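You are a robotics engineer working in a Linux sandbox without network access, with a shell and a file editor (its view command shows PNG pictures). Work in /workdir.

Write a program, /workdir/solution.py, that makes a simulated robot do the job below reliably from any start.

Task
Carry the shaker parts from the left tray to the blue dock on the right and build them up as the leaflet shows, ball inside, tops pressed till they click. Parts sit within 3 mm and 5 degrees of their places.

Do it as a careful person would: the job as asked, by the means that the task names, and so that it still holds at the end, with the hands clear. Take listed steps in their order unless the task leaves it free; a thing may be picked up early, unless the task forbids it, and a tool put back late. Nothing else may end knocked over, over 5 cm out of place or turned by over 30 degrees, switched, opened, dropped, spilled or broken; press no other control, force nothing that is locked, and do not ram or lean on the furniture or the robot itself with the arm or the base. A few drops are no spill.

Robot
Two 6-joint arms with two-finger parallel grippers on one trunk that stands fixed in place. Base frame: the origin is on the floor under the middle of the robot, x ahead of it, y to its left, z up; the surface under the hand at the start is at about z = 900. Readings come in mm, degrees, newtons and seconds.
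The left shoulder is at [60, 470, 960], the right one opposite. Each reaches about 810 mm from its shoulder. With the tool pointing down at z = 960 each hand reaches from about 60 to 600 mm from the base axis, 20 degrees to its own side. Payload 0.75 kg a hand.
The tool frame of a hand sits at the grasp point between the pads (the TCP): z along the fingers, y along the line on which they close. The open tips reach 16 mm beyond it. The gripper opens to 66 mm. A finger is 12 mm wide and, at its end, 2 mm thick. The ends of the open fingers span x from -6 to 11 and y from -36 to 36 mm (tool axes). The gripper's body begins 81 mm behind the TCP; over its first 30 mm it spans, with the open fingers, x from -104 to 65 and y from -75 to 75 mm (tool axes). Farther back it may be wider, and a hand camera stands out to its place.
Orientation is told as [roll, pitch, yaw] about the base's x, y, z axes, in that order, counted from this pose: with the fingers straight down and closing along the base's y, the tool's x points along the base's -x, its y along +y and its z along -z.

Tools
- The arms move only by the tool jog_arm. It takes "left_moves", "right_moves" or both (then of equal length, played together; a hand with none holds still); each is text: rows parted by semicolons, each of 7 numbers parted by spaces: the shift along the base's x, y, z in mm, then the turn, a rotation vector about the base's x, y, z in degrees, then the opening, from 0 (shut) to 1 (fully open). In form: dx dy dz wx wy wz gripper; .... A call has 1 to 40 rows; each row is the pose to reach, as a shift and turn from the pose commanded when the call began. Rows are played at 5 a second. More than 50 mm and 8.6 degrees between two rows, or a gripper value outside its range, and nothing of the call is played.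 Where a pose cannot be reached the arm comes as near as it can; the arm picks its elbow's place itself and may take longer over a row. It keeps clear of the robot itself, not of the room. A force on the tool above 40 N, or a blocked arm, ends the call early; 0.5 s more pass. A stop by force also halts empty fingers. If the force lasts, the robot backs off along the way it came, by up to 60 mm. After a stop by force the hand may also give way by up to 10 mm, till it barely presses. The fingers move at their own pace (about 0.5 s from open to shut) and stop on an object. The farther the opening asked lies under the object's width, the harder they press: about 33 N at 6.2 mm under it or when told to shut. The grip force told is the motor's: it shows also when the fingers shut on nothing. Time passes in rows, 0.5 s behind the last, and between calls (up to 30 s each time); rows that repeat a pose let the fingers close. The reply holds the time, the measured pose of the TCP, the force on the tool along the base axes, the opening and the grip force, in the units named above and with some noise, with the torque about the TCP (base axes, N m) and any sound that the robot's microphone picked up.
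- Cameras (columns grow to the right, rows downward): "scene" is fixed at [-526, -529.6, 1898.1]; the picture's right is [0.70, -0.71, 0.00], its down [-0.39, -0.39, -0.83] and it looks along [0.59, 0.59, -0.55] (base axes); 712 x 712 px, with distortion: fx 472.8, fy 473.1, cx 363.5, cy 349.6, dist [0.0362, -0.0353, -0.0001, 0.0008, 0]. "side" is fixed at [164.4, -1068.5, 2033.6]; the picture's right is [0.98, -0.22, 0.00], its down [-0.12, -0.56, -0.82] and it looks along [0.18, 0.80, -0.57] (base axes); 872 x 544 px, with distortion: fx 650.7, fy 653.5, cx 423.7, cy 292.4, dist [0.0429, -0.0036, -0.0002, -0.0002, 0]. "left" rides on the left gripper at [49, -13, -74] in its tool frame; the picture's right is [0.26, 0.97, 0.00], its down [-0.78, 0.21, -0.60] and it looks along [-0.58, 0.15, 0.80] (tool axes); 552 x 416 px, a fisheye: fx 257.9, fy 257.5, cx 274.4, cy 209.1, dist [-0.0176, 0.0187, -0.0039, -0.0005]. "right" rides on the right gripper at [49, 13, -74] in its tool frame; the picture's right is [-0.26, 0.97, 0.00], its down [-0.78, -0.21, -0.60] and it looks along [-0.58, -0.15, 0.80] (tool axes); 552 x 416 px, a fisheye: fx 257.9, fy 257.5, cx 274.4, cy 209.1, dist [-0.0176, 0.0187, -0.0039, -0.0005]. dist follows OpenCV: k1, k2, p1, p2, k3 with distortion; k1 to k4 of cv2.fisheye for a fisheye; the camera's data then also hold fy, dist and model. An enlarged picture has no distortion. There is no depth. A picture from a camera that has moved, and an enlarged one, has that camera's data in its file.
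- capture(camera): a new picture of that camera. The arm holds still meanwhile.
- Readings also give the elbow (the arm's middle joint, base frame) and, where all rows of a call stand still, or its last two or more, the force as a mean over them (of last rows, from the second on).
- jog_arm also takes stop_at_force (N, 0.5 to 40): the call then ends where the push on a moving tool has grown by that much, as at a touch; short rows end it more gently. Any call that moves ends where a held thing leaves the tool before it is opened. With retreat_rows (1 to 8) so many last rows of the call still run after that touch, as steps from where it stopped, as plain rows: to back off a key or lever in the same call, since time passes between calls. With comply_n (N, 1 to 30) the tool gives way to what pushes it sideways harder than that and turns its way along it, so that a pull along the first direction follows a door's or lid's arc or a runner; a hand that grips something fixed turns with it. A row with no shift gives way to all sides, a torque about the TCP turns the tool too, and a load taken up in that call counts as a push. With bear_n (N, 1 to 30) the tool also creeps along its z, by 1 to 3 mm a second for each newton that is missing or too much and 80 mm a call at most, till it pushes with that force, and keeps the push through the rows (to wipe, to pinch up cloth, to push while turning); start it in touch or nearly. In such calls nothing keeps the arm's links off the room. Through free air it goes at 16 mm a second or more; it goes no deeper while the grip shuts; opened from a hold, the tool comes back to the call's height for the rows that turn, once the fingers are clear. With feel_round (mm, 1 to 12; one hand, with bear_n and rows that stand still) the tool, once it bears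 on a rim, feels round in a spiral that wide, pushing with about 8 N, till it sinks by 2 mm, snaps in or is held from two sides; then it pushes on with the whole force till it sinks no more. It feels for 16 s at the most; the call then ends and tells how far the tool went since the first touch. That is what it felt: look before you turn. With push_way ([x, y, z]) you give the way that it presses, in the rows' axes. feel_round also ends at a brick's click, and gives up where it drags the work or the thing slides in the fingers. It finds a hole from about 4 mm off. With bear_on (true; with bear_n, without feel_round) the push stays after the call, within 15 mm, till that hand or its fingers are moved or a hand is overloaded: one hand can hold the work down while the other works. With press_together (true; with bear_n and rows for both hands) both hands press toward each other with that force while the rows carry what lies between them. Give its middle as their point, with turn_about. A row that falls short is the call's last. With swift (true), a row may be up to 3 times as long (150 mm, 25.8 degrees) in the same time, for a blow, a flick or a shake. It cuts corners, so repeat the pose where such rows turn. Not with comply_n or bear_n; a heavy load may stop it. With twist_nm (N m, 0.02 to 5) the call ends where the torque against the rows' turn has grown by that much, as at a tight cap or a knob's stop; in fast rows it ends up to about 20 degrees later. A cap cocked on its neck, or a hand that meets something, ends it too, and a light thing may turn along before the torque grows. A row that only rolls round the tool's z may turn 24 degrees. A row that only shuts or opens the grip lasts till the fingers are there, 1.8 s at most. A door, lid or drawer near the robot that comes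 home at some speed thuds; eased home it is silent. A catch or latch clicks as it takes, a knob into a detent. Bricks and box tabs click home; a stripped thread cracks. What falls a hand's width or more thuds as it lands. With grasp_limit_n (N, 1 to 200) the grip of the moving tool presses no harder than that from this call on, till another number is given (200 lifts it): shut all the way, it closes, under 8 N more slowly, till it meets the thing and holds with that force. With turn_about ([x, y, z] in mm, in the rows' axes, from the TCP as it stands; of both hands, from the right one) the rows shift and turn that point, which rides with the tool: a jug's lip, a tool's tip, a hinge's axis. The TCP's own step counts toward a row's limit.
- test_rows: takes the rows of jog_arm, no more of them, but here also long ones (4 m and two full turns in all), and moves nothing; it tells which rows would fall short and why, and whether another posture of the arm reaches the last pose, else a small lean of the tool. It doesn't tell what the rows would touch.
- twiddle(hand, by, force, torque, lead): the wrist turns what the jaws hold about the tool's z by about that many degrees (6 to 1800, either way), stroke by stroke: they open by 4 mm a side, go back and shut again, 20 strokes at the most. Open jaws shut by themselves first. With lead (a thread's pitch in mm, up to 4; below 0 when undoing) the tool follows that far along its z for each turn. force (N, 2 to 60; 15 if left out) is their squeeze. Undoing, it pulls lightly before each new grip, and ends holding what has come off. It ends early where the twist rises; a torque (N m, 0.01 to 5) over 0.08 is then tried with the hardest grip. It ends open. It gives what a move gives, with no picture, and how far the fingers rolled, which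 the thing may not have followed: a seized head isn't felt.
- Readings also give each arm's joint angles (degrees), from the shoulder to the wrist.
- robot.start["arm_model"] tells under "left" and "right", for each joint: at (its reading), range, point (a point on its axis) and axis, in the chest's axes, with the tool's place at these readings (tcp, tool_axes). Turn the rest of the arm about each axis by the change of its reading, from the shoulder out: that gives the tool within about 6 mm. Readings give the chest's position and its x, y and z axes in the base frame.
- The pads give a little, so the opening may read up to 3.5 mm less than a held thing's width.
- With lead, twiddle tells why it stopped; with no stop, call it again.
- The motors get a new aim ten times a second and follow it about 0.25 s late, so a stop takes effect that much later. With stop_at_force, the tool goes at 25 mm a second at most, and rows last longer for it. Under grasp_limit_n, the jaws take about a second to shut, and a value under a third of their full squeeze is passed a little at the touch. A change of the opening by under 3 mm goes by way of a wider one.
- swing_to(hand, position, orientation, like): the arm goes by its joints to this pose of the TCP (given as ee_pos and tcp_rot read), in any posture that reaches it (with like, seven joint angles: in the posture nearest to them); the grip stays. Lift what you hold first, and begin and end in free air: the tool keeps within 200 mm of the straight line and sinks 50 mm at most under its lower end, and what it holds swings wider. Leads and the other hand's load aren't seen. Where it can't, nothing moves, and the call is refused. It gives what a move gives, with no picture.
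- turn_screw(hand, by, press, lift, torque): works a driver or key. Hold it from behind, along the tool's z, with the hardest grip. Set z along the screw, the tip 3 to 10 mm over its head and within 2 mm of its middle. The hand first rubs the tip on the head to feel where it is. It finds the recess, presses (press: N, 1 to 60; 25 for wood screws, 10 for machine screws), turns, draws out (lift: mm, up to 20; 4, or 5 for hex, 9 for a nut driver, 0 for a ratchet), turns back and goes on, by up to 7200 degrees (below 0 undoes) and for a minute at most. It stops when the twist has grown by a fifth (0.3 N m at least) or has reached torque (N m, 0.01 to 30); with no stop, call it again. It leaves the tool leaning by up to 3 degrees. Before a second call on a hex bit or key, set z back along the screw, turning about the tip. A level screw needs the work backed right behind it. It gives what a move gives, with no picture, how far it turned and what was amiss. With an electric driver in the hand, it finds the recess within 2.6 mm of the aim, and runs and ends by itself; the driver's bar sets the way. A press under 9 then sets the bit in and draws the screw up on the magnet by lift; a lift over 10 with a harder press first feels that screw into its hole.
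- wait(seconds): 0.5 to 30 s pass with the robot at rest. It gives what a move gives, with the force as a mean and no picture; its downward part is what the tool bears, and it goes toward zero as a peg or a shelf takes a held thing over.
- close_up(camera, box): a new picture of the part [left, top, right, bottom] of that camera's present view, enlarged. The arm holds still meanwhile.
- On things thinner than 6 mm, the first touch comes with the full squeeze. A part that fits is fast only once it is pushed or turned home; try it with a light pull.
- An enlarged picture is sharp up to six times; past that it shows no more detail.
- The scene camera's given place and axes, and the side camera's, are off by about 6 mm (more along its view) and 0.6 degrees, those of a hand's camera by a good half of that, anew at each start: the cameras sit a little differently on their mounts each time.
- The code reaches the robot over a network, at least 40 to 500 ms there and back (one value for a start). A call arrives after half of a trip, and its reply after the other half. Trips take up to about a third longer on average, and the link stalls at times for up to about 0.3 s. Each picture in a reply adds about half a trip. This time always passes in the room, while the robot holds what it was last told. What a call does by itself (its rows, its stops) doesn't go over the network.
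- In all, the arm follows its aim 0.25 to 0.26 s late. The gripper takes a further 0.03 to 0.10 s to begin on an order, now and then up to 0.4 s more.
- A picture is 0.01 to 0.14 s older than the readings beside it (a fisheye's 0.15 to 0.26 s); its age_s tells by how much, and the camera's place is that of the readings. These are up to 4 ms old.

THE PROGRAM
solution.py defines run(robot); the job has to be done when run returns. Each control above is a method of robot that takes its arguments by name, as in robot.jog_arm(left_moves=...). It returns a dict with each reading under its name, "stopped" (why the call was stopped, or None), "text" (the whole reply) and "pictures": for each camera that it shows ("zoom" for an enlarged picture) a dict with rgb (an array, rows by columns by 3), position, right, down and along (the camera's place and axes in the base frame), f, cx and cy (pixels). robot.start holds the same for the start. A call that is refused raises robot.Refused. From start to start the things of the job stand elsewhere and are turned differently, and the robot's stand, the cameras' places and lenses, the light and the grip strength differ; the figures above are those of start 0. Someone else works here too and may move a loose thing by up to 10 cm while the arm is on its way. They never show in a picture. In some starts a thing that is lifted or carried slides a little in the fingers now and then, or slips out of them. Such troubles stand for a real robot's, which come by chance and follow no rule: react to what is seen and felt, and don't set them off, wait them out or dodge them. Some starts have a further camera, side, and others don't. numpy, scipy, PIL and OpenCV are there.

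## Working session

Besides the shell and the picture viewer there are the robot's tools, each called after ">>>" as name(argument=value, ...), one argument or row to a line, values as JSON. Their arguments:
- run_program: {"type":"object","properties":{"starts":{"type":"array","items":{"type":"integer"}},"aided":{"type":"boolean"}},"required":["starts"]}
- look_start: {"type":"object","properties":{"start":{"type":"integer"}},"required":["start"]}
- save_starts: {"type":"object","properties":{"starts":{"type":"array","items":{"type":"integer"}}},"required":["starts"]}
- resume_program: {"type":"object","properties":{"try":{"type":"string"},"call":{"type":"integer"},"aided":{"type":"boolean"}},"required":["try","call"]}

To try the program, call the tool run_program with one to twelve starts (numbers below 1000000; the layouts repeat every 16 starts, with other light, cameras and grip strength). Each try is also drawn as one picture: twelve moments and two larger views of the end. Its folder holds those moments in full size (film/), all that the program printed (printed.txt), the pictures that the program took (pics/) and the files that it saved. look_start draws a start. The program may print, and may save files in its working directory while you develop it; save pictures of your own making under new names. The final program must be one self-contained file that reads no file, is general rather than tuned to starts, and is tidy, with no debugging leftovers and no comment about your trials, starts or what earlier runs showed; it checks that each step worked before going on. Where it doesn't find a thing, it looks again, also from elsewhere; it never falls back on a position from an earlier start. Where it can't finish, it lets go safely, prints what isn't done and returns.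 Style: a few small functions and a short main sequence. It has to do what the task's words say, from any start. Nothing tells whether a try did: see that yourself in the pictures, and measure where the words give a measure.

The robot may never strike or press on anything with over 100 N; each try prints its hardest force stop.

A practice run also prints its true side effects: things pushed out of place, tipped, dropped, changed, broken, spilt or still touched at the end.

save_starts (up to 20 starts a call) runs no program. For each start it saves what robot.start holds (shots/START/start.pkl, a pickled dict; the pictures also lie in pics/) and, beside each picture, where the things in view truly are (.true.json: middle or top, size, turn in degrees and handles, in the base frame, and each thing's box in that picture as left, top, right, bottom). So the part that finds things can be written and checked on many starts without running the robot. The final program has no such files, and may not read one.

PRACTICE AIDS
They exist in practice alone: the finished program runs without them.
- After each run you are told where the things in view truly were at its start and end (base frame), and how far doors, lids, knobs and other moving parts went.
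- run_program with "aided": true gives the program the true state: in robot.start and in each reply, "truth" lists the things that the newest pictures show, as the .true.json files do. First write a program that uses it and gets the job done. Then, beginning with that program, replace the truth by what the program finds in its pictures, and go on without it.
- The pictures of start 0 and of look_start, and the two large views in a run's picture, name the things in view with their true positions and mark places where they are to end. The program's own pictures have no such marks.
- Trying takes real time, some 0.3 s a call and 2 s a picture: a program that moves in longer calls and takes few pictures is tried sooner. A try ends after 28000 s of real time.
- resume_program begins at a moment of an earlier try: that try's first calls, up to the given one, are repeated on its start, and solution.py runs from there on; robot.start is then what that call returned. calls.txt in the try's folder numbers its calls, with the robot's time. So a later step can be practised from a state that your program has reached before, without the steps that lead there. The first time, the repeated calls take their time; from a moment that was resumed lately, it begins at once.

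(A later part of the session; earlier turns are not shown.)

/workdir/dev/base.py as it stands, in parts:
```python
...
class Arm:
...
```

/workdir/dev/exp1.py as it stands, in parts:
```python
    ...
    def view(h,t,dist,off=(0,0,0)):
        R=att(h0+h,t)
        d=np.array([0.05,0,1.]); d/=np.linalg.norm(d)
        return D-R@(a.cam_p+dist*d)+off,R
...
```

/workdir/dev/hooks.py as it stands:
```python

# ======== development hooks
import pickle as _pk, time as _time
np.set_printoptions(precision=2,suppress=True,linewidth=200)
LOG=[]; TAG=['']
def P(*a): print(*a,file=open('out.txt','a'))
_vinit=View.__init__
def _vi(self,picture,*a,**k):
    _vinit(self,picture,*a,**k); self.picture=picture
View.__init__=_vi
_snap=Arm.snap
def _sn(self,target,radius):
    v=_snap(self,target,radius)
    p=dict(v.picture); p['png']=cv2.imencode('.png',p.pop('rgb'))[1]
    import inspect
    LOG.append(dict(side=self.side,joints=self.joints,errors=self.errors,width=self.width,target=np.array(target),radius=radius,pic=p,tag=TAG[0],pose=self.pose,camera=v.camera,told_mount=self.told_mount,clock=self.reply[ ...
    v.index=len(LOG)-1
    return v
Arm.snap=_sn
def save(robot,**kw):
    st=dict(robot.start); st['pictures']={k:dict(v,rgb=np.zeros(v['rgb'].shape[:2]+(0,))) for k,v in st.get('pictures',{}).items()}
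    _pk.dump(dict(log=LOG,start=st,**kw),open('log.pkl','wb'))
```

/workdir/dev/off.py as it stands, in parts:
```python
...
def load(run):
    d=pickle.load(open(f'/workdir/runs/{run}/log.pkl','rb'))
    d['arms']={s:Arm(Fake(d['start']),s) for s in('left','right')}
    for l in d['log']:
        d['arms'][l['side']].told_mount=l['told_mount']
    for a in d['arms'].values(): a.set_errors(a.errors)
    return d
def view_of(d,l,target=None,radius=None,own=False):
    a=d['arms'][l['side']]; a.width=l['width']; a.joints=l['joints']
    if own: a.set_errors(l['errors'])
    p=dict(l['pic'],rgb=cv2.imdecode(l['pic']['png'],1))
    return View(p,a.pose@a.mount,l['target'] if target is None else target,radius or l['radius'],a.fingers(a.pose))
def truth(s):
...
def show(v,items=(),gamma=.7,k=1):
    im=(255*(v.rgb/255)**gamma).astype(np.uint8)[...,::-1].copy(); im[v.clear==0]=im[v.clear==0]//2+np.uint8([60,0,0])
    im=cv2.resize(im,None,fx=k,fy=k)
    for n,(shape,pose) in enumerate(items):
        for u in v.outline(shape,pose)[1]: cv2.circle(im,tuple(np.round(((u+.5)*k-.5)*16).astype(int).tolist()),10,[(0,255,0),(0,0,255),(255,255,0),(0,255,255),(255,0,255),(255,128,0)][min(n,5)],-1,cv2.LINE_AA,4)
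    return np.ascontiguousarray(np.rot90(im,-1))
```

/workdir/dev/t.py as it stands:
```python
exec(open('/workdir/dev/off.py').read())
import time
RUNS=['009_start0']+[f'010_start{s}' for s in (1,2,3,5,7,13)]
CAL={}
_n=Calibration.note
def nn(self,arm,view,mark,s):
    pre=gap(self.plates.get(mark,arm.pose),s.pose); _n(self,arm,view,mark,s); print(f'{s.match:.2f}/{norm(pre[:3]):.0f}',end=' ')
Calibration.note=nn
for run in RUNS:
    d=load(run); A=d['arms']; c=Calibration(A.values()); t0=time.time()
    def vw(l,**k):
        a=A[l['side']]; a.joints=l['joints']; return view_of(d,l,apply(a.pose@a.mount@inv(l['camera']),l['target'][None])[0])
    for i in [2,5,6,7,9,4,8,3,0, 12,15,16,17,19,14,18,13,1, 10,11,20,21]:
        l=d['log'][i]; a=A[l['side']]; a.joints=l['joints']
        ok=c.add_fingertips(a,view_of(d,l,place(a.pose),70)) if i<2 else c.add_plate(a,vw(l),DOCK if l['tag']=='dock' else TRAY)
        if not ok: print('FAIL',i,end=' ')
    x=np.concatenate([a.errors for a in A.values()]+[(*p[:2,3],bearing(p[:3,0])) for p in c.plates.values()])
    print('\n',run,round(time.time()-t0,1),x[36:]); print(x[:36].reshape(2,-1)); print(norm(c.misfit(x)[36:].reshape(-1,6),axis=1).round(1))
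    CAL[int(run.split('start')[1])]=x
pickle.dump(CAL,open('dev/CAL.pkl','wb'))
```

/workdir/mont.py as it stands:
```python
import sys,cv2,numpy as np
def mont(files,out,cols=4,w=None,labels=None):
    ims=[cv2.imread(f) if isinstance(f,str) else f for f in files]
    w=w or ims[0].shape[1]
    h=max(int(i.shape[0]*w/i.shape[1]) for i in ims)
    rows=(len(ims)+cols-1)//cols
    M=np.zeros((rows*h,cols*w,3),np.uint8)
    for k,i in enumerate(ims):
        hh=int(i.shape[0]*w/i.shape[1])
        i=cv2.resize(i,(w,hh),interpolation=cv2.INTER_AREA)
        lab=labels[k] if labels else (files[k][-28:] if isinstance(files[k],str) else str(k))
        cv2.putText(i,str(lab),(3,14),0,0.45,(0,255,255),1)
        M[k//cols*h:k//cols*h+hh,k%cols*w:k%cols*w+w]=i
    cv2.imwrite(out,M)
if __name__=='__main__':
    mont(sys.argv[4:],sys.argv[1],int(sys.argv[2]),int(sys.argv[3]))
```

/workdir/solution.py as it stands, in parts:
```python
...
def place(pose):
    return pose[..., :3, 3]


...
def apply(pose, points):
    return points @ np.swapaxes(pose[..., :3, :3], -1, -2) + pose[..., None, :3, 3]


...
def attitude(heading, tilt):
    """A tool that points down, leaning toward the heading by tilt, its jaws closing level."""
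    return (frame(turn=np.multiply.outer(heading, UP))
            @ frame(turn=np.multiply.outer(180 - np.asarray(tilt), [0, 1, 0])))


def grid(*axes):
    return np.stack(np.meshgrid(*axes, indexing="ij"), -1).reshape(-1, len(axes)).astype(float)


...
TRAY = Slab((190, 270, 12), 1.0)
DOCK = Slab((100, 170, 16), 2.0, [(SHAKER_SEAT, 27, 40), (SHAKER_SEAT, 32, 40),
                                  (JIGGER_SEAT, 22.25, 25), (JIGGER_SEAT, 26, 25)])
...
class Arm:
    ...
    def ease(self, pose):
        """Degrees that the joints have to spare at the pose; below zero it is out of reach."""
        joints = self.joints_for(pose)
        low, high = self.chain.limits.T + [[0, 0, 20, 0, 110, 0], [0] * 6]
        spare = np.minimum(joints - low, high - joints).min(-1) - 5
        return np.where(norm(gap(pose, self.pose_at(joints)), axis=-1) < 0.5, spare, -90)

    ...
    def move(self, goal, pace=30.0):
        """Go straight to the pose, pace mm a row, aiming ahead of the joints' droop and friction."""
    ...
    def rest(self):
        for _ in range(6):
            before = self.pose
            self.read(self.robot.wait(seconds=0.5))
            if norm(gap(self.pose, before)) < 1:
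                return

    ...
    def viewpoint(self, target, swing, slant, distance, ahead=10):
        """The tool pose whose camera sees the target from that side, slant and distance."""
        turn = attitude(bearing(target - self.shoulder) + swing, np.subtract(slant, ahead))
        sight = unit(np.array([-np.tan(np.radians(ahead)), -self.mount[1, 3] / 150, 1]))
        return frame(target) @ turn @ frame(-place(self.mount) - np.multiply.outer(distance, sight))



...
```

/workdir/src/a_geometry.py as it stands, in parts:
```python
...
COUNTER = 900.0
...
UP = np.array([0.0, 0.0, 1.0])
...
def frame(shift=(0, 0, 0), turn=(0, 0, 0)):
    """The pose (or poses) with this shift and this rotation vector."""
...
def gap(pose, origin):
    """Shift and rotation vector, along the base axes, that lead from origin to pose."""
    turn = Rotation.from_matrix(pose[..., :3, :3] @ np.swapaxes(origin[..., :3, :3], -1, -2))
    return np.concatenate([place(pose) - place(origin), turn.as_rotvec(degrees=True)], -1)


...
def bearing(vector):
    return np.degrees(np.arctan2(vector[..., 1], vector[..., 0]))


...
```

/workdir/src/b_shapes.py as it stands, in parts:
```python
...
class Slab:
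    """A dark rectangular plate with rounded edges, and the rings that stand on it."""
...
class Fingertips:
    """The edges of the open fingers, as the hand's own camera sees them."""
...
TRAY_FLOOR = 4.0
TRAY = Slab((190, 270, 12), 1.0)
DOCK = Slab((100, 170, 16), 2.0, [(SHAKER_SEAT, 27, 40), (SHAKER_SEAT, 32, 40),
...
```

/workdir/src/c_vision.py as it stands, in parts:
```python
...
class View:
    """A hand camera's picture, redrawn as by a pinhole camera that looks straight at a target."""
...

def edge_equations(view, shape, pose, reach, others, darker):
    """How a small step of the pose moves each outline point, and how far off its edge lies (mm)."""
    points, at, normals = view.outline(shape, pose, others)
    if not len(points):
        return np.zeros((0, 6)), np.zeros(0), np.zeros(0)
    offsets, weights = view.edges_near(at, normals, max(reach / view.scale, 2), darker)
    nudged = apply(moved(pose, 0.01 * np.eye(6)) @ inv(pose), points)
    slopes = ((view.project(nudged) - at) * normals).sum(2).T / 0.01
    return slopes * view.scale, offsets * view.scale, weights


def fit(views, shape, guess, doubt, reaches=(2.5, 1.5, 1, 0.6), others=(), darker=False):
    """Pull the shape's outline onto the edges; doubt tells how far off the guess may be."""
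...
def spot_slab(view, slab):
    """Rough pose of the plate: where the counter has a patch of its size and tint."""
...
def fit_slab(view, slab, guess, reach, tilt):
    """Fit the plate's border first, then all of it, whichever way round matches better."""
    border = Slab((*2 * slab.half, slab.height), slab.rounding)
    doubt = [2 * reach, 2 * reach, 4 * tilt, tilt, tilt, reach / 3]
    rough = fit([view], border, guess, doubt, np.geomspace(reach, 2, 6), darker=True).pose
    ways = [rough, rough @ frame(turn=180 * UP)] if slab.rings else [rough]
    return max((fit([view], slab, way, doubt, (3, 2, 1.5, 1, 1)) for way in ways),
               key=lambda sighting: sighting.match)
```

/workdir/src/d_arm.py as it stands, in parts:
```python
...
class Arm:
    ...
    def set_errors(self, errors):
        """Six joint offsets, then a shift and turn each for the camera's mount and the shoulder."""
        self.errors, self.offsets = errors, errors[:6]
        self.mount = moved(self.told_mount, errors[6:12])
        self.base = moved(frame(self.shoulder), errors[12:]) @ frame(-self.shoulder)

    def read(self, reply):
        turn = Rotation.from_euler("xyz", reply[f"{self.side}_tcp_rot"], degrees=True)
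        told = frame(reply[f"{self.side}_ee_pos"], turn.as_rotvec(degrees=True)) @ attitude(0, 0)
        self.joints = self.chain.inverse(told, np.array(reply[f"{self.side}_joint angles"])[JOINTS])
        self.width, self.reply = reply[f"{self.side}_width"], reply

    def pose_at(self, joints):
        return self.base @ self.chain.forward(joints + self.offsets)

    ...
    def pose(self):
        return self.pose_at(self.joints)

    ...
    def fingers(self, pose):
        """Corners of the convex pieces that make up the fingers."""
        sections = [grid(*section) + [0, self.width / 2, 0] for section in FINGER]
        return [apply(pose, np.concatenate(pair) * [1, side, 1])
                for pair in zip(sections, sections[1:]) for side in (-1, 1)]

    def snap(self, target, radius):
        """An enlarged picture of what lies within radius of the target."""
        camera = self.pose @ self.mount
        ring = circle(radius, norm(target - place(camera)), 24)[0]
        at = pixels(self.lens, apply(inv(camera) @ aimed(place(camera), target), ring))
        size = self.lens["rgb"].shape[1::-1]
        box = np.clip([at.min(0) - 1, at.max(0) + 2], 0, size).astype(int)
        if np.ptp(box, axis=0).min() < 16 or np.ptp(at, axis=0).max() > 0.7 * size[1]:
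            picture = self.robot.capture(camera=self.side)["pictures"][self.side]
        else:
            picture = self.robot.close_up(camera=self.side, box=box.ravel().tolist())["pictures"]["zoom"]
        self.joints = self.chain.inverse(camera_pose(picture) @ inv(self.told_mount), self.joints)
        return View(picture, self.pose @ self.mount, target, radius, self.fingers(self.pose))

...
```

```bash
cd /workdir && cat > src/e_calibration.py <<'E'
# ---------------------------------------------------------------- calibration

ARM_DOUBT = np.repeat([1.5, 0.8, 0.8, 3, 2.5, 2, 3, 0.4, 6, 0.4], [1] * 6 + [3] * 4)
VIEW_DOUBT = np.repeat([0.2, 0.05], 3)


class Calibration:
    """Finds both arms' errors, and where the plates lie, from sightings of plates and fingertips."""

    def __init__(self, arms):
        self.shots = {arm: [] for arm in arms}
        self.plates = {}

    def count(self, arm, mark):
        return sum(shot[0] is mark for shot in self.shots[arm])

    def note(self, arm, view, mark, sighting):
        weight = np.linalg.cholesky(inv(inv(sighting.certainty) + np.diag(VIEW_DOUBT ** 2))).T
        self.shots[arm].append((mark, arm.joints, view.camera, sighting.pose, weight))
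        start = [arm.errors for arm in self.shots]
        start += [(*pose[:2, 3], bearing(pose[:3, 0])) for pose in self.plates.values()]
        self.assume(least_squares(self.misfit, np.concatenate(start), loss="soft_l1", f_scale=2).x)

    def assume(self, values):
        errors, spots = np.split(values, [len(self.shots) * len(ARM_DOUBT)])
        for arm, own in zip(self.shots, errors.reshape(-1, len(ARM_DOUBT))):
            arm.set_errors(own)
        for plate, (x, y, yaw) in zip(self.plates, spots.reshape(-1, 3)):
            self.plates[plate] = frame((x, y, COUNTER), yaw * UP)

    def misfit(self, values):
        self.assume(values)
        misses = [arm.errors / ARM_DOUBT for arm in self.shots]
        for arm in filter(self.shots.get, self.shots):
            marks, joints, cameras, seen, weights = map(np.array, zip(*self.shots[arm]))
            tools = arm.pose_at(joints)
            poses = np.array([self.plates.get(mark, tool) for mark, tool in zip(marks, tools)])
            miss = gap(cameras @ inv(tools @ arm.mount) @ poses, seen)
            misses.append((weights @ miss[..., None]).ravel())
        return np.concatenate(misses)

    def add_plate(self, arm, view, plate):
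        """Look for the plate both where it is expected and anywhere in the view."""
        guesses = [(self.plates.get(plate), 6), (spot_slab(view, plate), 20)]
        tilt = 2 if len(self.shots[arm]) > 3 else 6
        sightings = [fit_slab(view, plate, guess, reach, tilt)
                     for guess, reach in guesses if guess is not None]
        if best := clearest(sightings, 0.75):
            self.plates.setdefault(plate, best.pose)
            self.note(arm, view, plate, best)

    def add_fingertips(self, arm, view):
        rough = fit([view], FINGERTIPS, arm.pose, [4, 4, 4, 1, 1, 1], (8, 6, 4, 2)).pose
        sighting = fit([view], FINGERTIPS, rough, [9, 9, 9, 3, 3, 3])
        if sighting.match > 0.9:
            self.note(arm, view, FINGERTIPS, sighting)


E
python - <<'E'
p='/workdir/src/c_vision.py'; s=open(p).read()
s=s.replace('''def edge_equations(''','''def clearest(sightings, least=0.0):
    good = [sighting for sighting in sightings if sighting.match >= least]
    return max(good, key=lambda sighting: sighting.match, default=None)


def edge_equations(''')
s=s.replace('''    return max((fit([view], slab, way, doubt, (3, 2, 1.5, 1, 1)) for way in ways),
               key=lambda sighting: sighting.match)''','''    return clearest(fit([view], slab, way, doubt, (3, 2, 1.5, 1, 1)) for way in ways)''')
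open(p,'w').write(s)
p='/workdir/src/b_shapes.py'; s=open(p).read()
s=s.replace("TRAY = Slab(","FINGERTIPS = Fingertips()\nTRAY = Slab(")
open(p,'w').write(s)
p='/workdir/src/d_arm.py'; s=open(p).read()
s=s.replace("def snap(self, target, radius):","def snap(self, target, radius, with_fingers=False):").replace("        return View(picture, self.pose @ self.mount, target, radius, self.fingers(self.pose))","        masked = [] if with_fingers else self.fingers(self.pose)\n        return View(picture, self.pose @ self.mount, target, radius, masked)")
open(p,'w').write(s)
p='/workdir/dev/off.py'; s=open(p).read()
s=s.replace("own=False):","own=False,bare=False):").replace("a.fingers(a.pose))","[] if bare else a.fingers(a.pose))")
open(p,'w').write(s)
p='/workdir/dev/hooks.py'; s=open(p).read()
s=s.replace("def _sn(self,target,radius):","def _sn(self,target,radius,*a,**k):").replace("_snap(self,target,radius)","_snap(self,target,radius,*a,**k)")
open(p,'w').write(s)
E
sed -i 's/for i in \[2,5,6,7,9,4,8,3,0, 12,15,16,17,19,14,18,13,1,/for i in [0,2,5,6,7,9,4,8,3, 1,12,15,16,17,19,14,18,13,/; s/place(a.pose),70))/place(a.pose),70,bare=True))/; s/        ok=c/        n=len(c.shots[a]); c/; s/if not ok:/if len(c.shots[a])==n:/' dev/t.py; cp dev/t.py dev/caltest.py; python dev/t.py
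```

```text
1.00/6 1.00/0 1.00/2 1.00/0 1.00/1 0.99/1 0.92/1 0.99/1 0.96/0 1.00/5 0.91/0 0.93/4 0.91/1 0.91/1 0.87/0 0.92/2 0.93/2 0.83/1 0.90/2 0.93/3 0.88/3 0.84/3 
 009_start0 5.9 [ 428.53 -363.69    0.75  400.45  319.86    4.31]
[[ 0.18 -0.08  0.23 -3.8   0.95  1.38  0.96 -4.13  0.65  0.09 -0.74  0.35 -0.26 -0.29  1.15  0.49 -0.09 -0.01]
 [-0.09 -0.15 -0.37  2.37 -2.08 -2.14 -0.78  0.2   5.93  0.06 -0.23 -0.02  0.26  0.29  0.23  0.12  0.3  -0.01]]
[2.2 1.1 0.9 3.3 1.3 1.3 0.9 1.5 0.4 1.2 2.1 1.  0.8 0.8 2.2 1.7 1.5 1.9 1.8 1.3 0.9 1.2]
1.00/6 0.99/0 1.00/1 1.00/0 1.00/0 0.98/0 0.97/1 0.96/1 0.95/1 0.98/5 1.00/0 0.98/1 0.99/1 1.00/1 1.00/1 0.94/1 0.97/3 1.00/1 0.89/2 0.93/3 0.84/6 0.86/3 
 010_start1 5.7 [ 466.47 -327.42   -0.63  450.83  335.73   -1.18]
[[-0.17  0.73 -0.02  2.63 -1.27  0.3   4.78  0.47  0.09 -0.06 -0.06 -0.1   0.24  1.55  0.07  0.04 -0.88  0.01]
 [ 0.08  0.08 -0.29 -2.05  1.8   1.7  -0.79  3.82 -5.03 -0.26  0.09 -0.01 -0.24 -1.55 -0.87 -0.12 -0.13  0.01]]
[0.8 0.9 0.8 2.2 1.3 1.3 1.1 1.2 0.6 1.8 1.7 1.1 1.3 1.1 0.7 1.3 0.7 1.3 1.6 1.7 0.4 0.9]
1.00/3 1.00/0 0.99/2 1.00/1 0.99/1 1.00/1 0.95/0 1.00/1 0.97/1 1.00/4 0.94/0 0.92/3 0.93/2 0.92/2 0.95/2 0.95/1 0.91/3 0.95/1 0.91/27 0.77/2 0.85/2 0.89/2 
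 010_start2 5.7 [ 363.18 -270.69   -0.39  352.63  387.19   -0.37]
[[ 0.98 -0.46 -0.38 -1.84  0.6   2.67  0.44 -1.54  2.82  0.02  0.15 -0.13 -2.09  3.33 -0.07  0.11  0.53 -0.07]
 [-1.29  0.04 -0.77  3.41  4.07  0.71  1.51  1.72  0.74 -0.12 -0.19  0.13  2.09 -3.33 -0.91  0.15  0.18 -0.08]]
[1.8 0.7 1.3 4.  1.2 1.8 0.6 1.1 1.7 1.1 1.6 2.5 1.  1.2 2.  1.9 1.6 0.6 2.  4.3 1.  1.5]
1.00/3 1.00/0 1.00/1 1.00/0 1.00/0 0.99/0 0.97/1 0.97/1 0.96/1 1.00/6 1.00/0 1.00/1 0.95/1 1.00/1 0.99/1 0.98/2 0.93/2 0.94/2 0.95/10 0.98/2 0.76/4 0.82/3 
 010_start3 5.9 [ 371.04 -471.83   -0.11  343.86  177.73    0.68]
[[ 0.88 -0.16 -0.12 -2.29 -1.08 -0.58 -5.34 -0.89  1.63  0.22  0.02 -0.29 -0.22 -0.55 -1.47  0.2  -0.09 -0.06]
 [ 0.64  0.41 -0.08 -2.44 -0.17  0.2  -2.02  1.16 -1.93  0.38  0.03  0.08  0.22  0.55  0.32 -0.1  -0.47  0.04]]
[0.9 1.5 1.  2.9 0.8 1.1 0.9 1.3 1.2 1.  1.1 1.2 1.  1.1 0.7 0.6 0.8 1.8 1.4 1.4 0.8 1.6]
1.00/4 1.00/0 1.00/1 1.00/1 1.00/1 0.98/1 0.95/2 0.95/1 0.94/1 1.00/4 0.92/0 0.94/1 0.90/1 0.91/0 0.92/2 0.94/2 0.87/2 0.90/2 0.86/22 0.93/1 0.80/5 0.78/3 
 010_start5 5.9 [ 424.27 -369.11    0.39  398.41  275.2     1.48]
[[ 0.44 -0.16  0.44 -2.39  0.1   0.13 -2.82 -1.02 -2.54 -0.1  -0.38  0.08  0.69 -0.45  1.38  0.33 -0.23 -0.03]
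 [ 1.23  0.21 -0.16 -2.89 -1.27 -1.5  -2.15 -3.4   0.32  0.05  0.03 -0.15 -0.69  0.45  0.76 -0.31 -0.19  0.08]]
[2.1 0.5 0.4 2.6 0.8 1.2 1.  1.3 0.9 1.1 1.8 0.8 0.4 1.2 1.1 0.9 1.6 1.9 1.6 1.2 0.3 1.2]
1.00/6 0.99/0 1.00/1 1.00/1 1.00/1 0.96/1 0.92/2 0.93/1 0.95/1 1.00/4 0.94/0 0.95/3 0.97/1 0.95/1 0.95/1 0.92/2 0.93/2 0.98/0 0.88/39 0.81/1 0.82/2 0.83/3 
 010_start7 6.2 [ 433.11 -419.11    0.79  395.16  242.73   -0.56]
[[-1.5  -0.16  0.62  2.87 -0.09  0.97 -0.1   1.27  3.86 -0.27 -0.34  0.18  3.    1.6   1.95  0.1  -0.23  0.1 ]
 [ 1.96  0.02 -0.38 -3.98 -4.06 -0.43  3.43 -2.27 -4.09  0.15  0.16  0.18 -3.   -1.6   0.25 -0.08  0.1   0.12]]
[1.  1.2 1.1 3.4 0.6 1.4 0.7 1.5 1.6 1.3 1.5 1.4 1.6 1.3 1.4 1.  0.5 2.  1.4 2.5 0.6 0.8]
0.99/2 1.00/0 1.00/1 1.00/0 1.00/1 0.99/0 0.96/0 0.96/0 0.94/1 0.99/6 1.00/0 1.00/4 1.00/1 1.00/2 1.00/2 1.00/2 0.98/3 0.99/5 0.94/20 0.97/1 0.83/6 0.88/2 
 010_start13 6.3 [ 377.11 -271.43    0.18  390.81  348.71   19.72]
[[ 1.47  0.23 -0.47 -4.59 -1.94 -1.7   6.26 -0.15 -0.28 -0.14 -0.25  0.   -0.67  0.17  0.26  0.45 -0.16 -0.09]
 [ 0.65 -0.12 -0.31 -2.18 -1.45 -0.06  1.02  2.01  1.35  0.1  -0.1   0.21  0.67 -0.16 -0.4  -0.12  0.04  0.05]]
[0.4 1.2 1.1 4.7 1.4 1.4 2.6 3.1 5.4 1.1 1.3 0.7 0.7 1.4 0.7 0.8 1.1 0.8 1.4 0.9 1.2 0.9]
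```

```bash
cd /workdir && cat > dev/t.py <<'E'
exec(open('/workdir/dev/off.py').read())
for k in sorted(os.listdir('shots'),key=int)[:20]:
    s=pickle.load(open(f'shots/{k}/start.pkl','rb')); T=truth(int(k))
    print(k,np.int32(s['left_ee_pos']),np.int32(s['right_ee_pos']),'dock',np.int32(T['shaker dock']['centre'][:2]),'tray',np.int32(T['drying tray']['centre'][:2]),[ (n.split()[-1],*np.int32(T[n]['centre'][:2]).tolist()) for n in('shaker tin','chilling ball','strainer top','shaker cap','copper jigger') if n in T])
print(s['arm_model']['right']['range'])
for n,t in truth(0).items():
    if n!='cups': print(n,t['centre'],t.get('size'))
E
python dev/t.py
```

```text
0 [ 329  337 1116] [ 300 -470 1158] dock [ 420 -370] tray [402 311] [('tin', 351, 403), ('ball', 452, 402), ('top', 365, 209), ('cap', 574, 373), ('jigger', 394, 336)]
1 [ 364  332 1116] [ 300 -469 1158] dock [ 470 -320] tray [447 341] [('tin', 588, 390), ('ball', 487, 454), ('top', 447, 254), ('cap', 376, 454), ('jigger', 537, 42)]
2 [ 342  463 1116] [ 300 -470 1159] dock [ 370 -270] tray [355 385] [('tin', 421, 320), ('ball', 514, 359), ('top', 407, 167), ('cap', 240, 415), ('jigger', 301, 334)]
3 [ 311  168 1115] [ 273  -94 1114] dock [ 370 -470] tray [341 177] [('tin', 252, 371), ('ball', 361, 292), ('top', 288, 87), ('cap', 362, 66), ('jigger', 431, -8)]
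4 [ 303  356 1168] [ 300 -470 1158] dock [ 420 -370] tray [405 285] [('tin', 360, 380), ('ball', 456, 403), ('top', 372, 227), ('cap', 285, 202), ('jigger', 534, 162)]
5 [ 281  216 1162] [ 300 -470 1158] dock [ 420 -370] tray [398 271] [('tin', 433, 377), ('ball', 557, 342), ('top', 365, 181), ('cap', 406, 249), ('jigger', 550, 192)]
6 [ 255  775 1108] [ 282  -67 1115] dock [ 420 -420] tray [405 235] [('tin', 573, 245), ('ball', 438, 339), ('top', 417, 52), ('cap', 528, 337), ('jigger', 288, 140)]
7 [ 287  207 1116] [ 300 -470 1158] dock [ 420 -420] tray [392 240] [('tin', 442, 135), ('ball', 566, 285), ('top', 355, 150), ('cap', 532, 179), ('jigger', 379, 320)]
8 [ 284  212 1116] [ 300 -470 1158] dock [ 370 -370] tray [352 239] [('tin', 522, 101), ('ball', 429, 315), ('top', 307, 154), ('cap', 514, 290), ('jigger', 384, 204)]
9 [ 278  219 1158] [ 285  -56 1114] dock [ 420 -370] tray [394 272] [('tin', 543, 366), ('ball', 444, 314), ('top', 331, 205), ('cap', 422, 89), ('jigger', 410, 173)]Traceback (most recent call last):
  File "/workdir/dev/t.py", line 4, in <module>
    print(k,np.int32(s['left_ee_pos']),np.int32(s['right_ee_pos']),'dock',np.int32(T['shaker dock']['centre'][:2]),'tray',np.int32(T['drying tray']['centre'][:2]),[ (n.split()[-1],*np.int32(T[n]['centre'][:2]).tolist()) for n in('shaker tin','chilling ball','strainer top','shaker cap','copper jigger') if n in T])
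                                                                                   ~^^^^^^^^^^^^^^^
KeyError: 'shaker dock'
```

View /workdir/runs/010_start3/film.png

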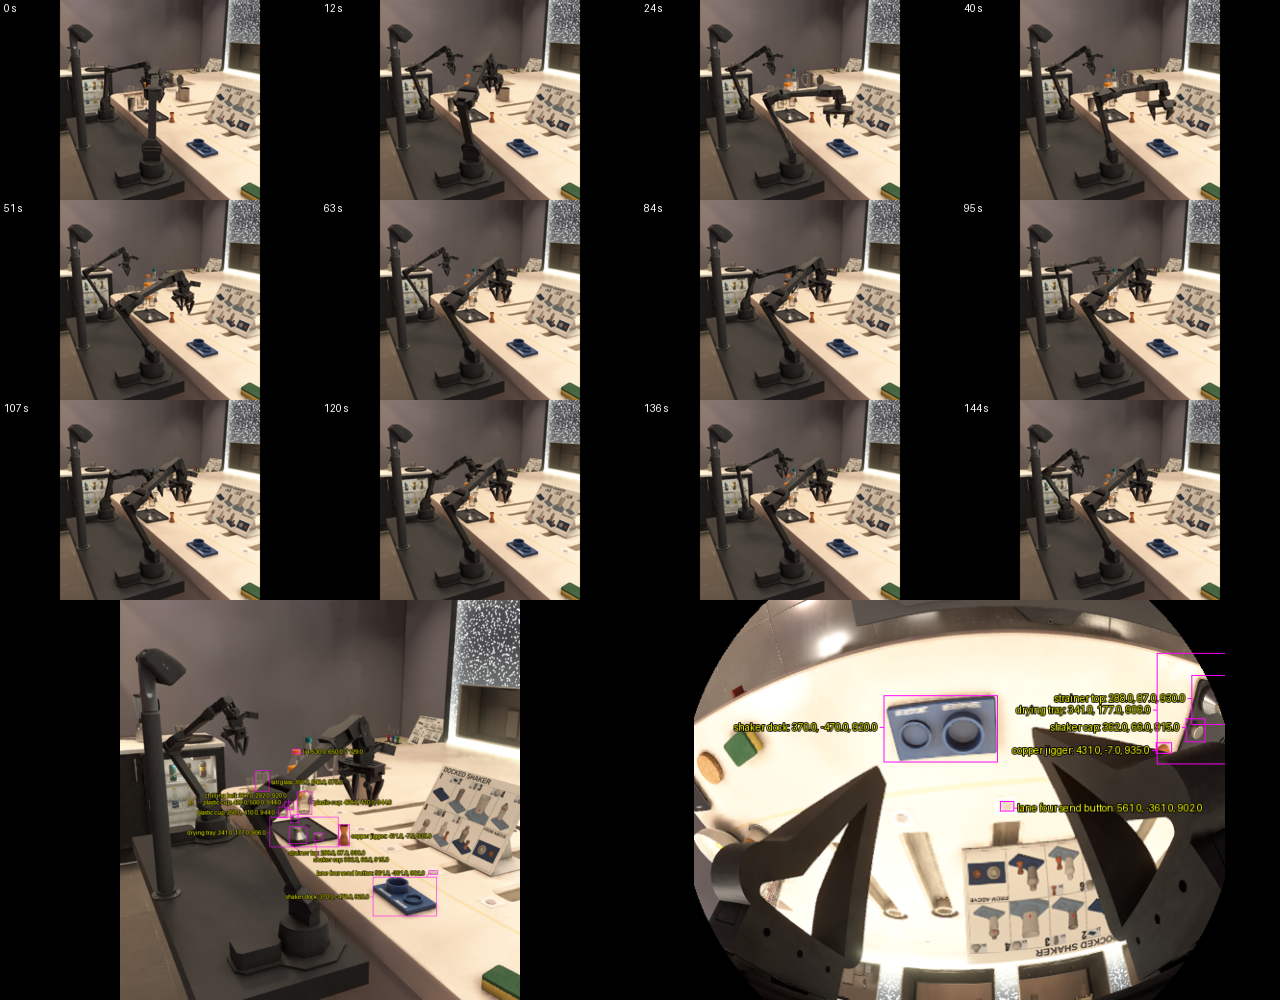

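```bash
cd /workdir && cat > dev/hooks.py <<'E'

# ======== development hooks
import pickle as _pk, time as _time, inspect as _ins
np.set_printoptions(precision=2,suppress=True,linewidth=200)
LOG=[]; TAG=['']; PLAYS=[]
def P(*a): print(*a,file=open('out.txt','a'))
_vinit=View.__init__
def _vi(self,picture,*a,**k):
    _vinit(self,picture,*a,**k); self.picture=picture
View.__init__=_vi
_snap=Arm.snap
def _sn(self,target,radius,*a,**k):
    v=_snap(self,target,radius,*a,**k)
    p=dict(v.picture); p['png']=cv2.imencode('.png',p.pop('rgb'))[1]
    LOG.append(dict(side=self.side,joints=self.joints,errors=self.errors,width=self.width,target=np.array(target),radius=radius,pic=p,tag=TAG[0],pose=self.pose,camera=v.camera,told_mount=self.told_mount,clock=self.reply['clock'],stack=[f.function for f in _ins.stack(0)[1:6]]))
    v.index=len(LOG)-1
    return v
Arm.snap=_sn
_play=Arm.play
def _pl(self,*a,**k):
    q0=self.joints
    try: return _play(self,*a,**k)
    finally: PLAYS.append(dict(side=self.side,q0=q0,q=self.joints,aim=self.aim,F=np.r_[self.reply[self.side+'_ft_force'],self.reply[self.side+'_ft_torque']],tag=TAG[0],width=self.width))
Arm.play=_pl
def save(robot,**kw):
    st=dict(robot.start); st['pictures']={k:dict(v,rgb=np.zeros(v['rgb'].shape[:2]+(0,))) for k,v in st.get('pictures',{}).items()}
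    _pk.dump(dict(log=LOG,start=st,plays=PLAYS,**kw),open('log.pkl','wb'))
E
cat > dev/exp4.py <<'E'
def look(arm,target,radius,swing,slant,dist,ahead=14,low=1070):
    c=grid(swing+np.array([0,-15,15,-30,30]),slant+np.arange(-20,41,5),dist+np.arange(-80,161,40))
    poses=arm.viewpoint(target,*c.T,ahead)
    cost=norm((c-[swing,slant,dist])/[20,10,60],axis=1)+1e3*(arm.ease(poses)<0)+1e3*(poses[:,2,3]<low)
    k=cost.argmin()
    arm.move(poses[k]); arm.rest()
    return arm.snap(target,radius)
def home(a):
    s=np.sign(a.shoulder[1]); return frame((250,s*430,1200))@attitude(-s*10,5)
def calibrate(L,R):
    cal=Calibration([L,R])
    for a in(L,R):
        p=a.pose.copy(); p[2,3]=1180; a.move(p); a.move(home(a))
    for a,s,slab in((R,-1,DOCK),(L,1,TRAY)):
        a.move(frame((260,s*330,1220))@attitude(-s*10,10)); a.rest(); TAG[0]='wide'
        g=spot_slab(a.snap(np.array([400,s*300,900.]),450),slab); d=slab.radius*1.3+140
        for sw,sl,dd in((0,5,1),(110,5,1),(55,35,1),(0,25,1.25),(-110,5,1),(-55,35,1),(0,40,1),(0,-5,.9)):
            TAG[0]='dock' if slab is DOCK else 'tray'
            cal.add_plate(a,look(a,place(cal.plates.get(slab,g)),slab.radius*1.15+25,sw,sl,d*dd),slab)
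            TAG[0]='tips'
            if cal.count(a,FINGERTIPS)<1: cal.add_fingertips(a,a.snap(apply(a.pose,np.array([[0,0,5.]]))[0],55,True))
        P(a.side,cal.count(a,slab),cal.count(a,FINGERTIPS)); a.move(home(a))
    for a,s,slab in((R,-1,TRAY),(L,1,DOCK)):
        TAG[0]='dock' if slab is DOCK else 'tray'
        for sw in(0,-s*25): cal.add_plate(a,look(a,place(cal.plates[slab]),slab.radius+50,sw,55,520),slab)
        P(a.side,cal.count(a,slab)); a.move(home(a))
    P(L.errors);P(R.errors);P([gap(p,np.eye(4)) for p in cal.plates.values()])
    return cal
def run(robot):
  out={}
  try:
    L,R=Arm(robot,'left'),Arm(robot,'right')
    cal=calibrate(L,R); out['x']=np.concatenate([L.errors,R.errors]+[(*p[:2,3],bearing(p[:3,0])) for p in cal.plates.values()])
    T={t['name']:t for t in robot.start['truth']['things']} if isinstance(robot.start['truth'],dict) else {t['name']:t for t in robot.start['truth']}
    G=cal.plates[DOCK]@inv(frame((*T['shaker dock']['centre'][:2],900)))
    for n,r in(('shaker tin',75),('chilling ball',30),('copper jigger',52),('strainer top',50),('shaker cap',32)):
        c=apply(G,np.array([T[n]['centre']]))[0]; TAG[0]=n
        for sw,sl,d in((0,0,200),(30,25,220),(-30,45,240),(0,62,290)): look(L,c,r,sw,sl,d,10,1040)
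  finally: save(robot,**out)
E
cat src/[a-e]_*.py dev/hooks.py dev/exp4.py > solution.py; grep -n "truth" dev/exp2.py dev/base.py | head
```

```text
dev/exp2.py:4:    T={t['name']:t for t in robot.start['truth']}
```

>>> run_program(
  starts=[1,8],
  aided=true,
)

```text
start 1: the program crashed; ended at 200 s after 140 calls; force stops 0; side effects: none; picture: runs/011_start1/film.png
truly, at the start (base frame, mm): shaker tin middle [588.0, 390.0, 953.0], turned 57.0 degrees; chilling ball middle [487.0, 454.0, 920.0], turned 18.0 degrees; copper jigger middle [537.0, 42.0, 935.0], turned 157.0 degrees; strainer top middle [447.0, 254.0, 930.0], turned -135.0 degrees; shaker cap middle [376.0, 454.0, 915.0], turned 140.0 degrees; drying tray middle [447.0, 341.0, 906.0], turned -90.0 degrees; plastic cup middle [450.0, 560.0, 944.0], turned -90.0 degrees; shaker dock middle [470.0, -320.0, 920.0], turned -90.0 degrees; plastic cup middle [560.0, 560.0, 944.0], turned 10.0 degrees; plastic cup middle [410.0, 660.0, 944.0], turned 60.0 degrees; lane two send button middle [671.0, 252.0, 902.0], slid to -0.0 (shut 0.0, open 2.0); sponge middle [420.0, -760.0, 916.0]; plastic cup middle [520.0, 650.0, 944.0], turned -40.0 degrees; lane one send button middle [700.0, 487.0, 902.0], slid to -0.0 (shut 0.0, open 2.0)
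truly, at the end (base frame, mm): shaker tin middle [588.0, 390.0, 953.0], turned 57.0 degrees; chilling ball middle [487.0, 454.0, 920.0], turned 18.0 degrees; copper jigger middle [537.0, 42.0, 935.0], turned 157.0 degrees; strainer top middle [447.0, 254.0, 930.0], turned -135.0 degrees; shaker cap middle [376.0, 454.0, 915.0], turned 140.0 degrees; plastic cup middle [450.0, 560.0, 944.0], turned -90.0 degrees; plastic cup middle [410.0, 660.0, 944.0], turned 60.0 degrees; drying tray middle [447.0, 341.0, 906.0], turned -90.0 degrees; plastic cup middle [560.0, 560.0, 944.0], turned 10.0 degrees; plastic cup middle [520.0, 650.0, 944.0], turned -40.0 degrees; tall glass middle [450.0, 790.0, 975.0], turned -90.0 degrees; shaker dock middle [470.0, -320.0, 920.0], turned -90.0 degrees; jigger middle [650.0, 680.0, 944.0], turned -90.0 degrees; lane one send button middle [700.0, 487.0, 902.0], slid to -0.0 (shut 0.0, open 2.0)
truly, parts that move: lane two send button slides from 0 (shut) to 2 (open) mm: -0 at the start, -0 to -0 on the way, -0 at the end; lane one send button slides from 0 (shut) to 2 (open) mm: -0 at the start, -0 to -0 on the way, -0 at the end; lane four send button slides from 0 (shut) to 2 (open) mm: -0 at the start, -0 to -0 on the way, -0 at the end; lane five send button slides from 0 (shut) to 2 (open) mm: -0 at the start, -0 to -0 on the way, -0 at the end; lane three send button slides from 0 (shut) to 2 (open) mm: -0 at the start, -0 to -0 on the way, -0 at the end; lane six send button slides from 0 (shut) to 2 (open) mm: -0 at the start, -0 to -0 on the way, -0 at the end; shaker lid turns from 0 (shut) to 100 (open) degrees: 100 at the start, 100 to 100 on the way, 100 at the end
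Traceback (most recent call last):
  File "solution.py", line 662, in run
    for sw,sl,d in((0,0,200),(30,25,220),(-30,45,240),(0,62,290)): look(L,c,r,sw,sl,d,10,1040)
                                                                   ~~~~^^^^^^^^^^^^^^^^^^^^^^^
  File "solution.py", line 630, in look
    arm.move(poses[k]); arm.rest()
    ~~~~~~~~^^^^^^^^^^
  File "solution.py", line 490, in move
    self.play(aims[first:first + 40])
    ~~~~~~~~~^^^^^^^^^^^^^^^^^^^^^^^^
  File "solution.py", line 619, in _pl
    try: return _play(self,*a,**k)
                ~~~~~^^^^^^^^^^^^^
  File "solution.py", line 471, in play
    self.read(self.robot.jog_arm(**{f"{self.side}_moves": text}))
              ~~~~~~~~~~~~~~~~~~^^^^^^^^^^^^^^^^^^^^^^^^^^^^^^^^
Refused: row 7 steps farther than a row can; nothing moved

start 8: the program ran to its end; ended at 241 s after 140 calls; force stops 0; side effects: none; picture: runs/011_start8/film.png
truly, at the start (base frame, mm): shaker tin middle [522.0, 101.0, 953.0], turned 84.0 degrees; chilling ball middle [429.0, 315.0, 920.0], turned 92.0 degrees; copper jigger middle [384.0, 204.0, 939.0], turned 165.0 degrees; strainer top middle [307.0, 154.0, 930.0], turned -96.0 degrees; shaker cap middle [514.0, 290.0, 911.0], turned 132.0 degrees; drying tray middle [352.0, 239.0, 906.0], turned -96.0 degrees; shaker dock middle [370.0, -370.0, 920.0], turned -90.0 degrees; lane two send button middle [571.0, 202.0, 902.0], slid to -0.0 (shut 0.0, open 2.0); plastic cup middle [350.0, 510.0, 944.0], turned -90.0 degrees; lane five send button middle [579.0, -494.0, 902.0], slid to -0.0 (shut 0.0, open 2.0); plastic cup middle [460.0, 510.0, 944.0], turned 10.0 degrees; lane three send button middle [557.0, -30.0, 902.0], slid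 to -0.0 (shut 0.0, open 2.0); sponge middle [320.0, -810.0, 916.0]; plastic cup middle [310.0, 610.0, 944.0], turned 60.0 degrees; lane one send button middle [600.0, 437.0, 902.0], slid to -0.0 (shut 0.0, open 2.0)
truly, at the end (base frame, mm): shaker tin middle [522.0, 101.0, 953.0], turned 84.0 degrees; chilling ball middle [429.0, 315.0, 920.0], turned 92.0 degrees; copper jigger middle [384.0, 204.0, 939.0], turned 165.0 degrees; strainer top middle [307.0, 154.0, 930.0], turned -96.0 degrees; shaker cap middle [514.0, 290.0, 911.0], turned 132.0 degrees; drying tray middle [352.0, 239.0, 906.0], turned -96.0 degrees; plastic cup middle [350.0, 510.0, 944.0], turned -90.0 degrees; plastic cup middle [460.0, 510.0, 944.0], turned 10.0 degrees; lane two send button middle [571.0, 202.0, 902.0], slid to -0.0 (shut 0.0, open 2.0); plastic cup middle [420.0, 600.0, 944.0], turned -40.0 degrees; lane one send button middle [600.0, 437.0, 902.0], slid to -0.0 (shut 0.0, open 2.0); plastic cup middle [310.0, 610.0, 944.0], turned 60.0 degrees; shaker dock middle [370.0, -370.0, 920.0], turned -90.0 degrees; jigger middle [550.0, 630.0, 944.0], turned -90.0 degrees; tall glass middle [350.0, 740.0, 975.0], turned -90.0 degrees; lane three send button middle [557.0, -30.0, 902.0], slid to -0.0 (shut 0.0, open 2.0)
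truly, parts that move: lane two send button slides from 0 (shut) to 2 (open) mm: -0 at the start, -0 to -0 on the way, -0 at the end; lane five send button slides from 0 (shut) to 2 (open) mm: -0 at the start, -0 to -0 on the way, -0 at the end; lane three send button slides from 0 (shut) to 2 (open) mm: -0 at the start, -0 to -0 on the way, -0 at the end; lane one send button slides from 0 (shut) to 2 (open) mm: -0 at the start, -0 to -0 on the way, -0 at the end; lane four send button slides from 0 (shut) to 2 (open) mm: -0 at the start, -0 to -0 on the way, -0 at the end; lane six send button slides from 0 (shut) to 2 (open) mm: -0 at the start, -0 to -0 on the way, -0 at the end; shaker lid turns from 0 (shut) to 100 (open) degrees: 100 at the start, 100 to 100 on the way, 100 at the end
```

```bash
cd /workdir && rm -f v/*.png; cat runs/011_start*/out.txt; cat > dev/t.py <<'E'
exec(open('/workdir/dev/off.py').read())
d=load('011_start1'); print(d['arms']['left'].chain.limits.T); print(np.array([p['q'] for p in d['plays'][-14:]]))
for run in('011_start1','011_start8'):
    d=load(run); ls=[l for l in d['log'] if ' ' in l['tag']]
    mont([show(view_of(d,l,own=True)) for l in ls],f'v/{run}.png',4,440)
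E
python dev/t.py
```

```text
right 8 1
left 8 1
right 2
left 2
[-0.12  0.47  0.1   2.65 -1.26  0.16  4.83 -0.03  0.04 -0.11 -0.11 -0.3   0.24  1.9  -0.16  0.13 -0.78  0.01]
[ 0.12  0.06 -0.24 -2.05  1.8   1.6  -0.59  3.95 -5.29 -0.26  0.01  0.07 -0.24 -1.9  -0.76 -0.11 -0.11  0.01]
[array([ 466.15, -327.48,  900.  ,    0.  ,    0.  ,   -0.58]), array([450.14, 335.84, 900.  ,   0.  ,   0.  ,  -1.18])]
right 8 1
left 8 1
right 2
left 2
[ 0.97  0.3  -0.12 -3.42 -2.05 -1.72 -0.21  1.86  0.91 -0.04  0.33 -0.09 -1.2   0.01 -0.58  0.45 -0.43 -0.07]
[-0.3   0.02  0.01  0.95 -0.29 -2.87  2.59 -2.06 -7.42  0.54 -0.27  0.3   1.19 -0.01  0.84  0.16 -0.04 -0.02]
[array([ 372.96, -369.54,  900.  ,    0.  ,    0.  ,   -0.15]), array([357.18, 242.35, 900.  ,   0.  ,   0.  ,  -6.64])]
[[-175. -104.    2. -175. -105. -175.]
 [ 175.   70.  178.  175.  126.  175.]]
[[-15.99 -15.83 113.39  27.09  62.49 -59.45]
 [  9.5  -49.73 143.56 -11.39  35.01  11.08]
 [ 42.86  40.33  33.55  -2.29  82.16   0.42]
 [ 47.58  38.17  28.69 -10.    91.35  18.24]
 [ 31.37  26.09  57.88  21.51  71.3  -44.4 ]
 [ 44.23  -4.21 108.06  -4.73  25.61   3.11]
 [ 30.26  40.4   31.53  -1.87 119.23   0.38]
 [ 35.76   6.35  81.45 -10.85  81.3   36.07]
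 [ 11.55 -12.75 108.67  26.42  63.57 -57.44]
 [ 34.86 -45.53 139.85  -9.08  34.46   8.75]
 [  5.11   7.06  79.47  -1.95 104.64   0.56]
 [ 13.09 -18.35 110.76 -11.78  76.62  39.99]
 [-27.11 -36.27 129.27  29.25  71.88 -68.04]
 [-27.24 -36.12 129.23  29.38  71.96 -68.13]]
```

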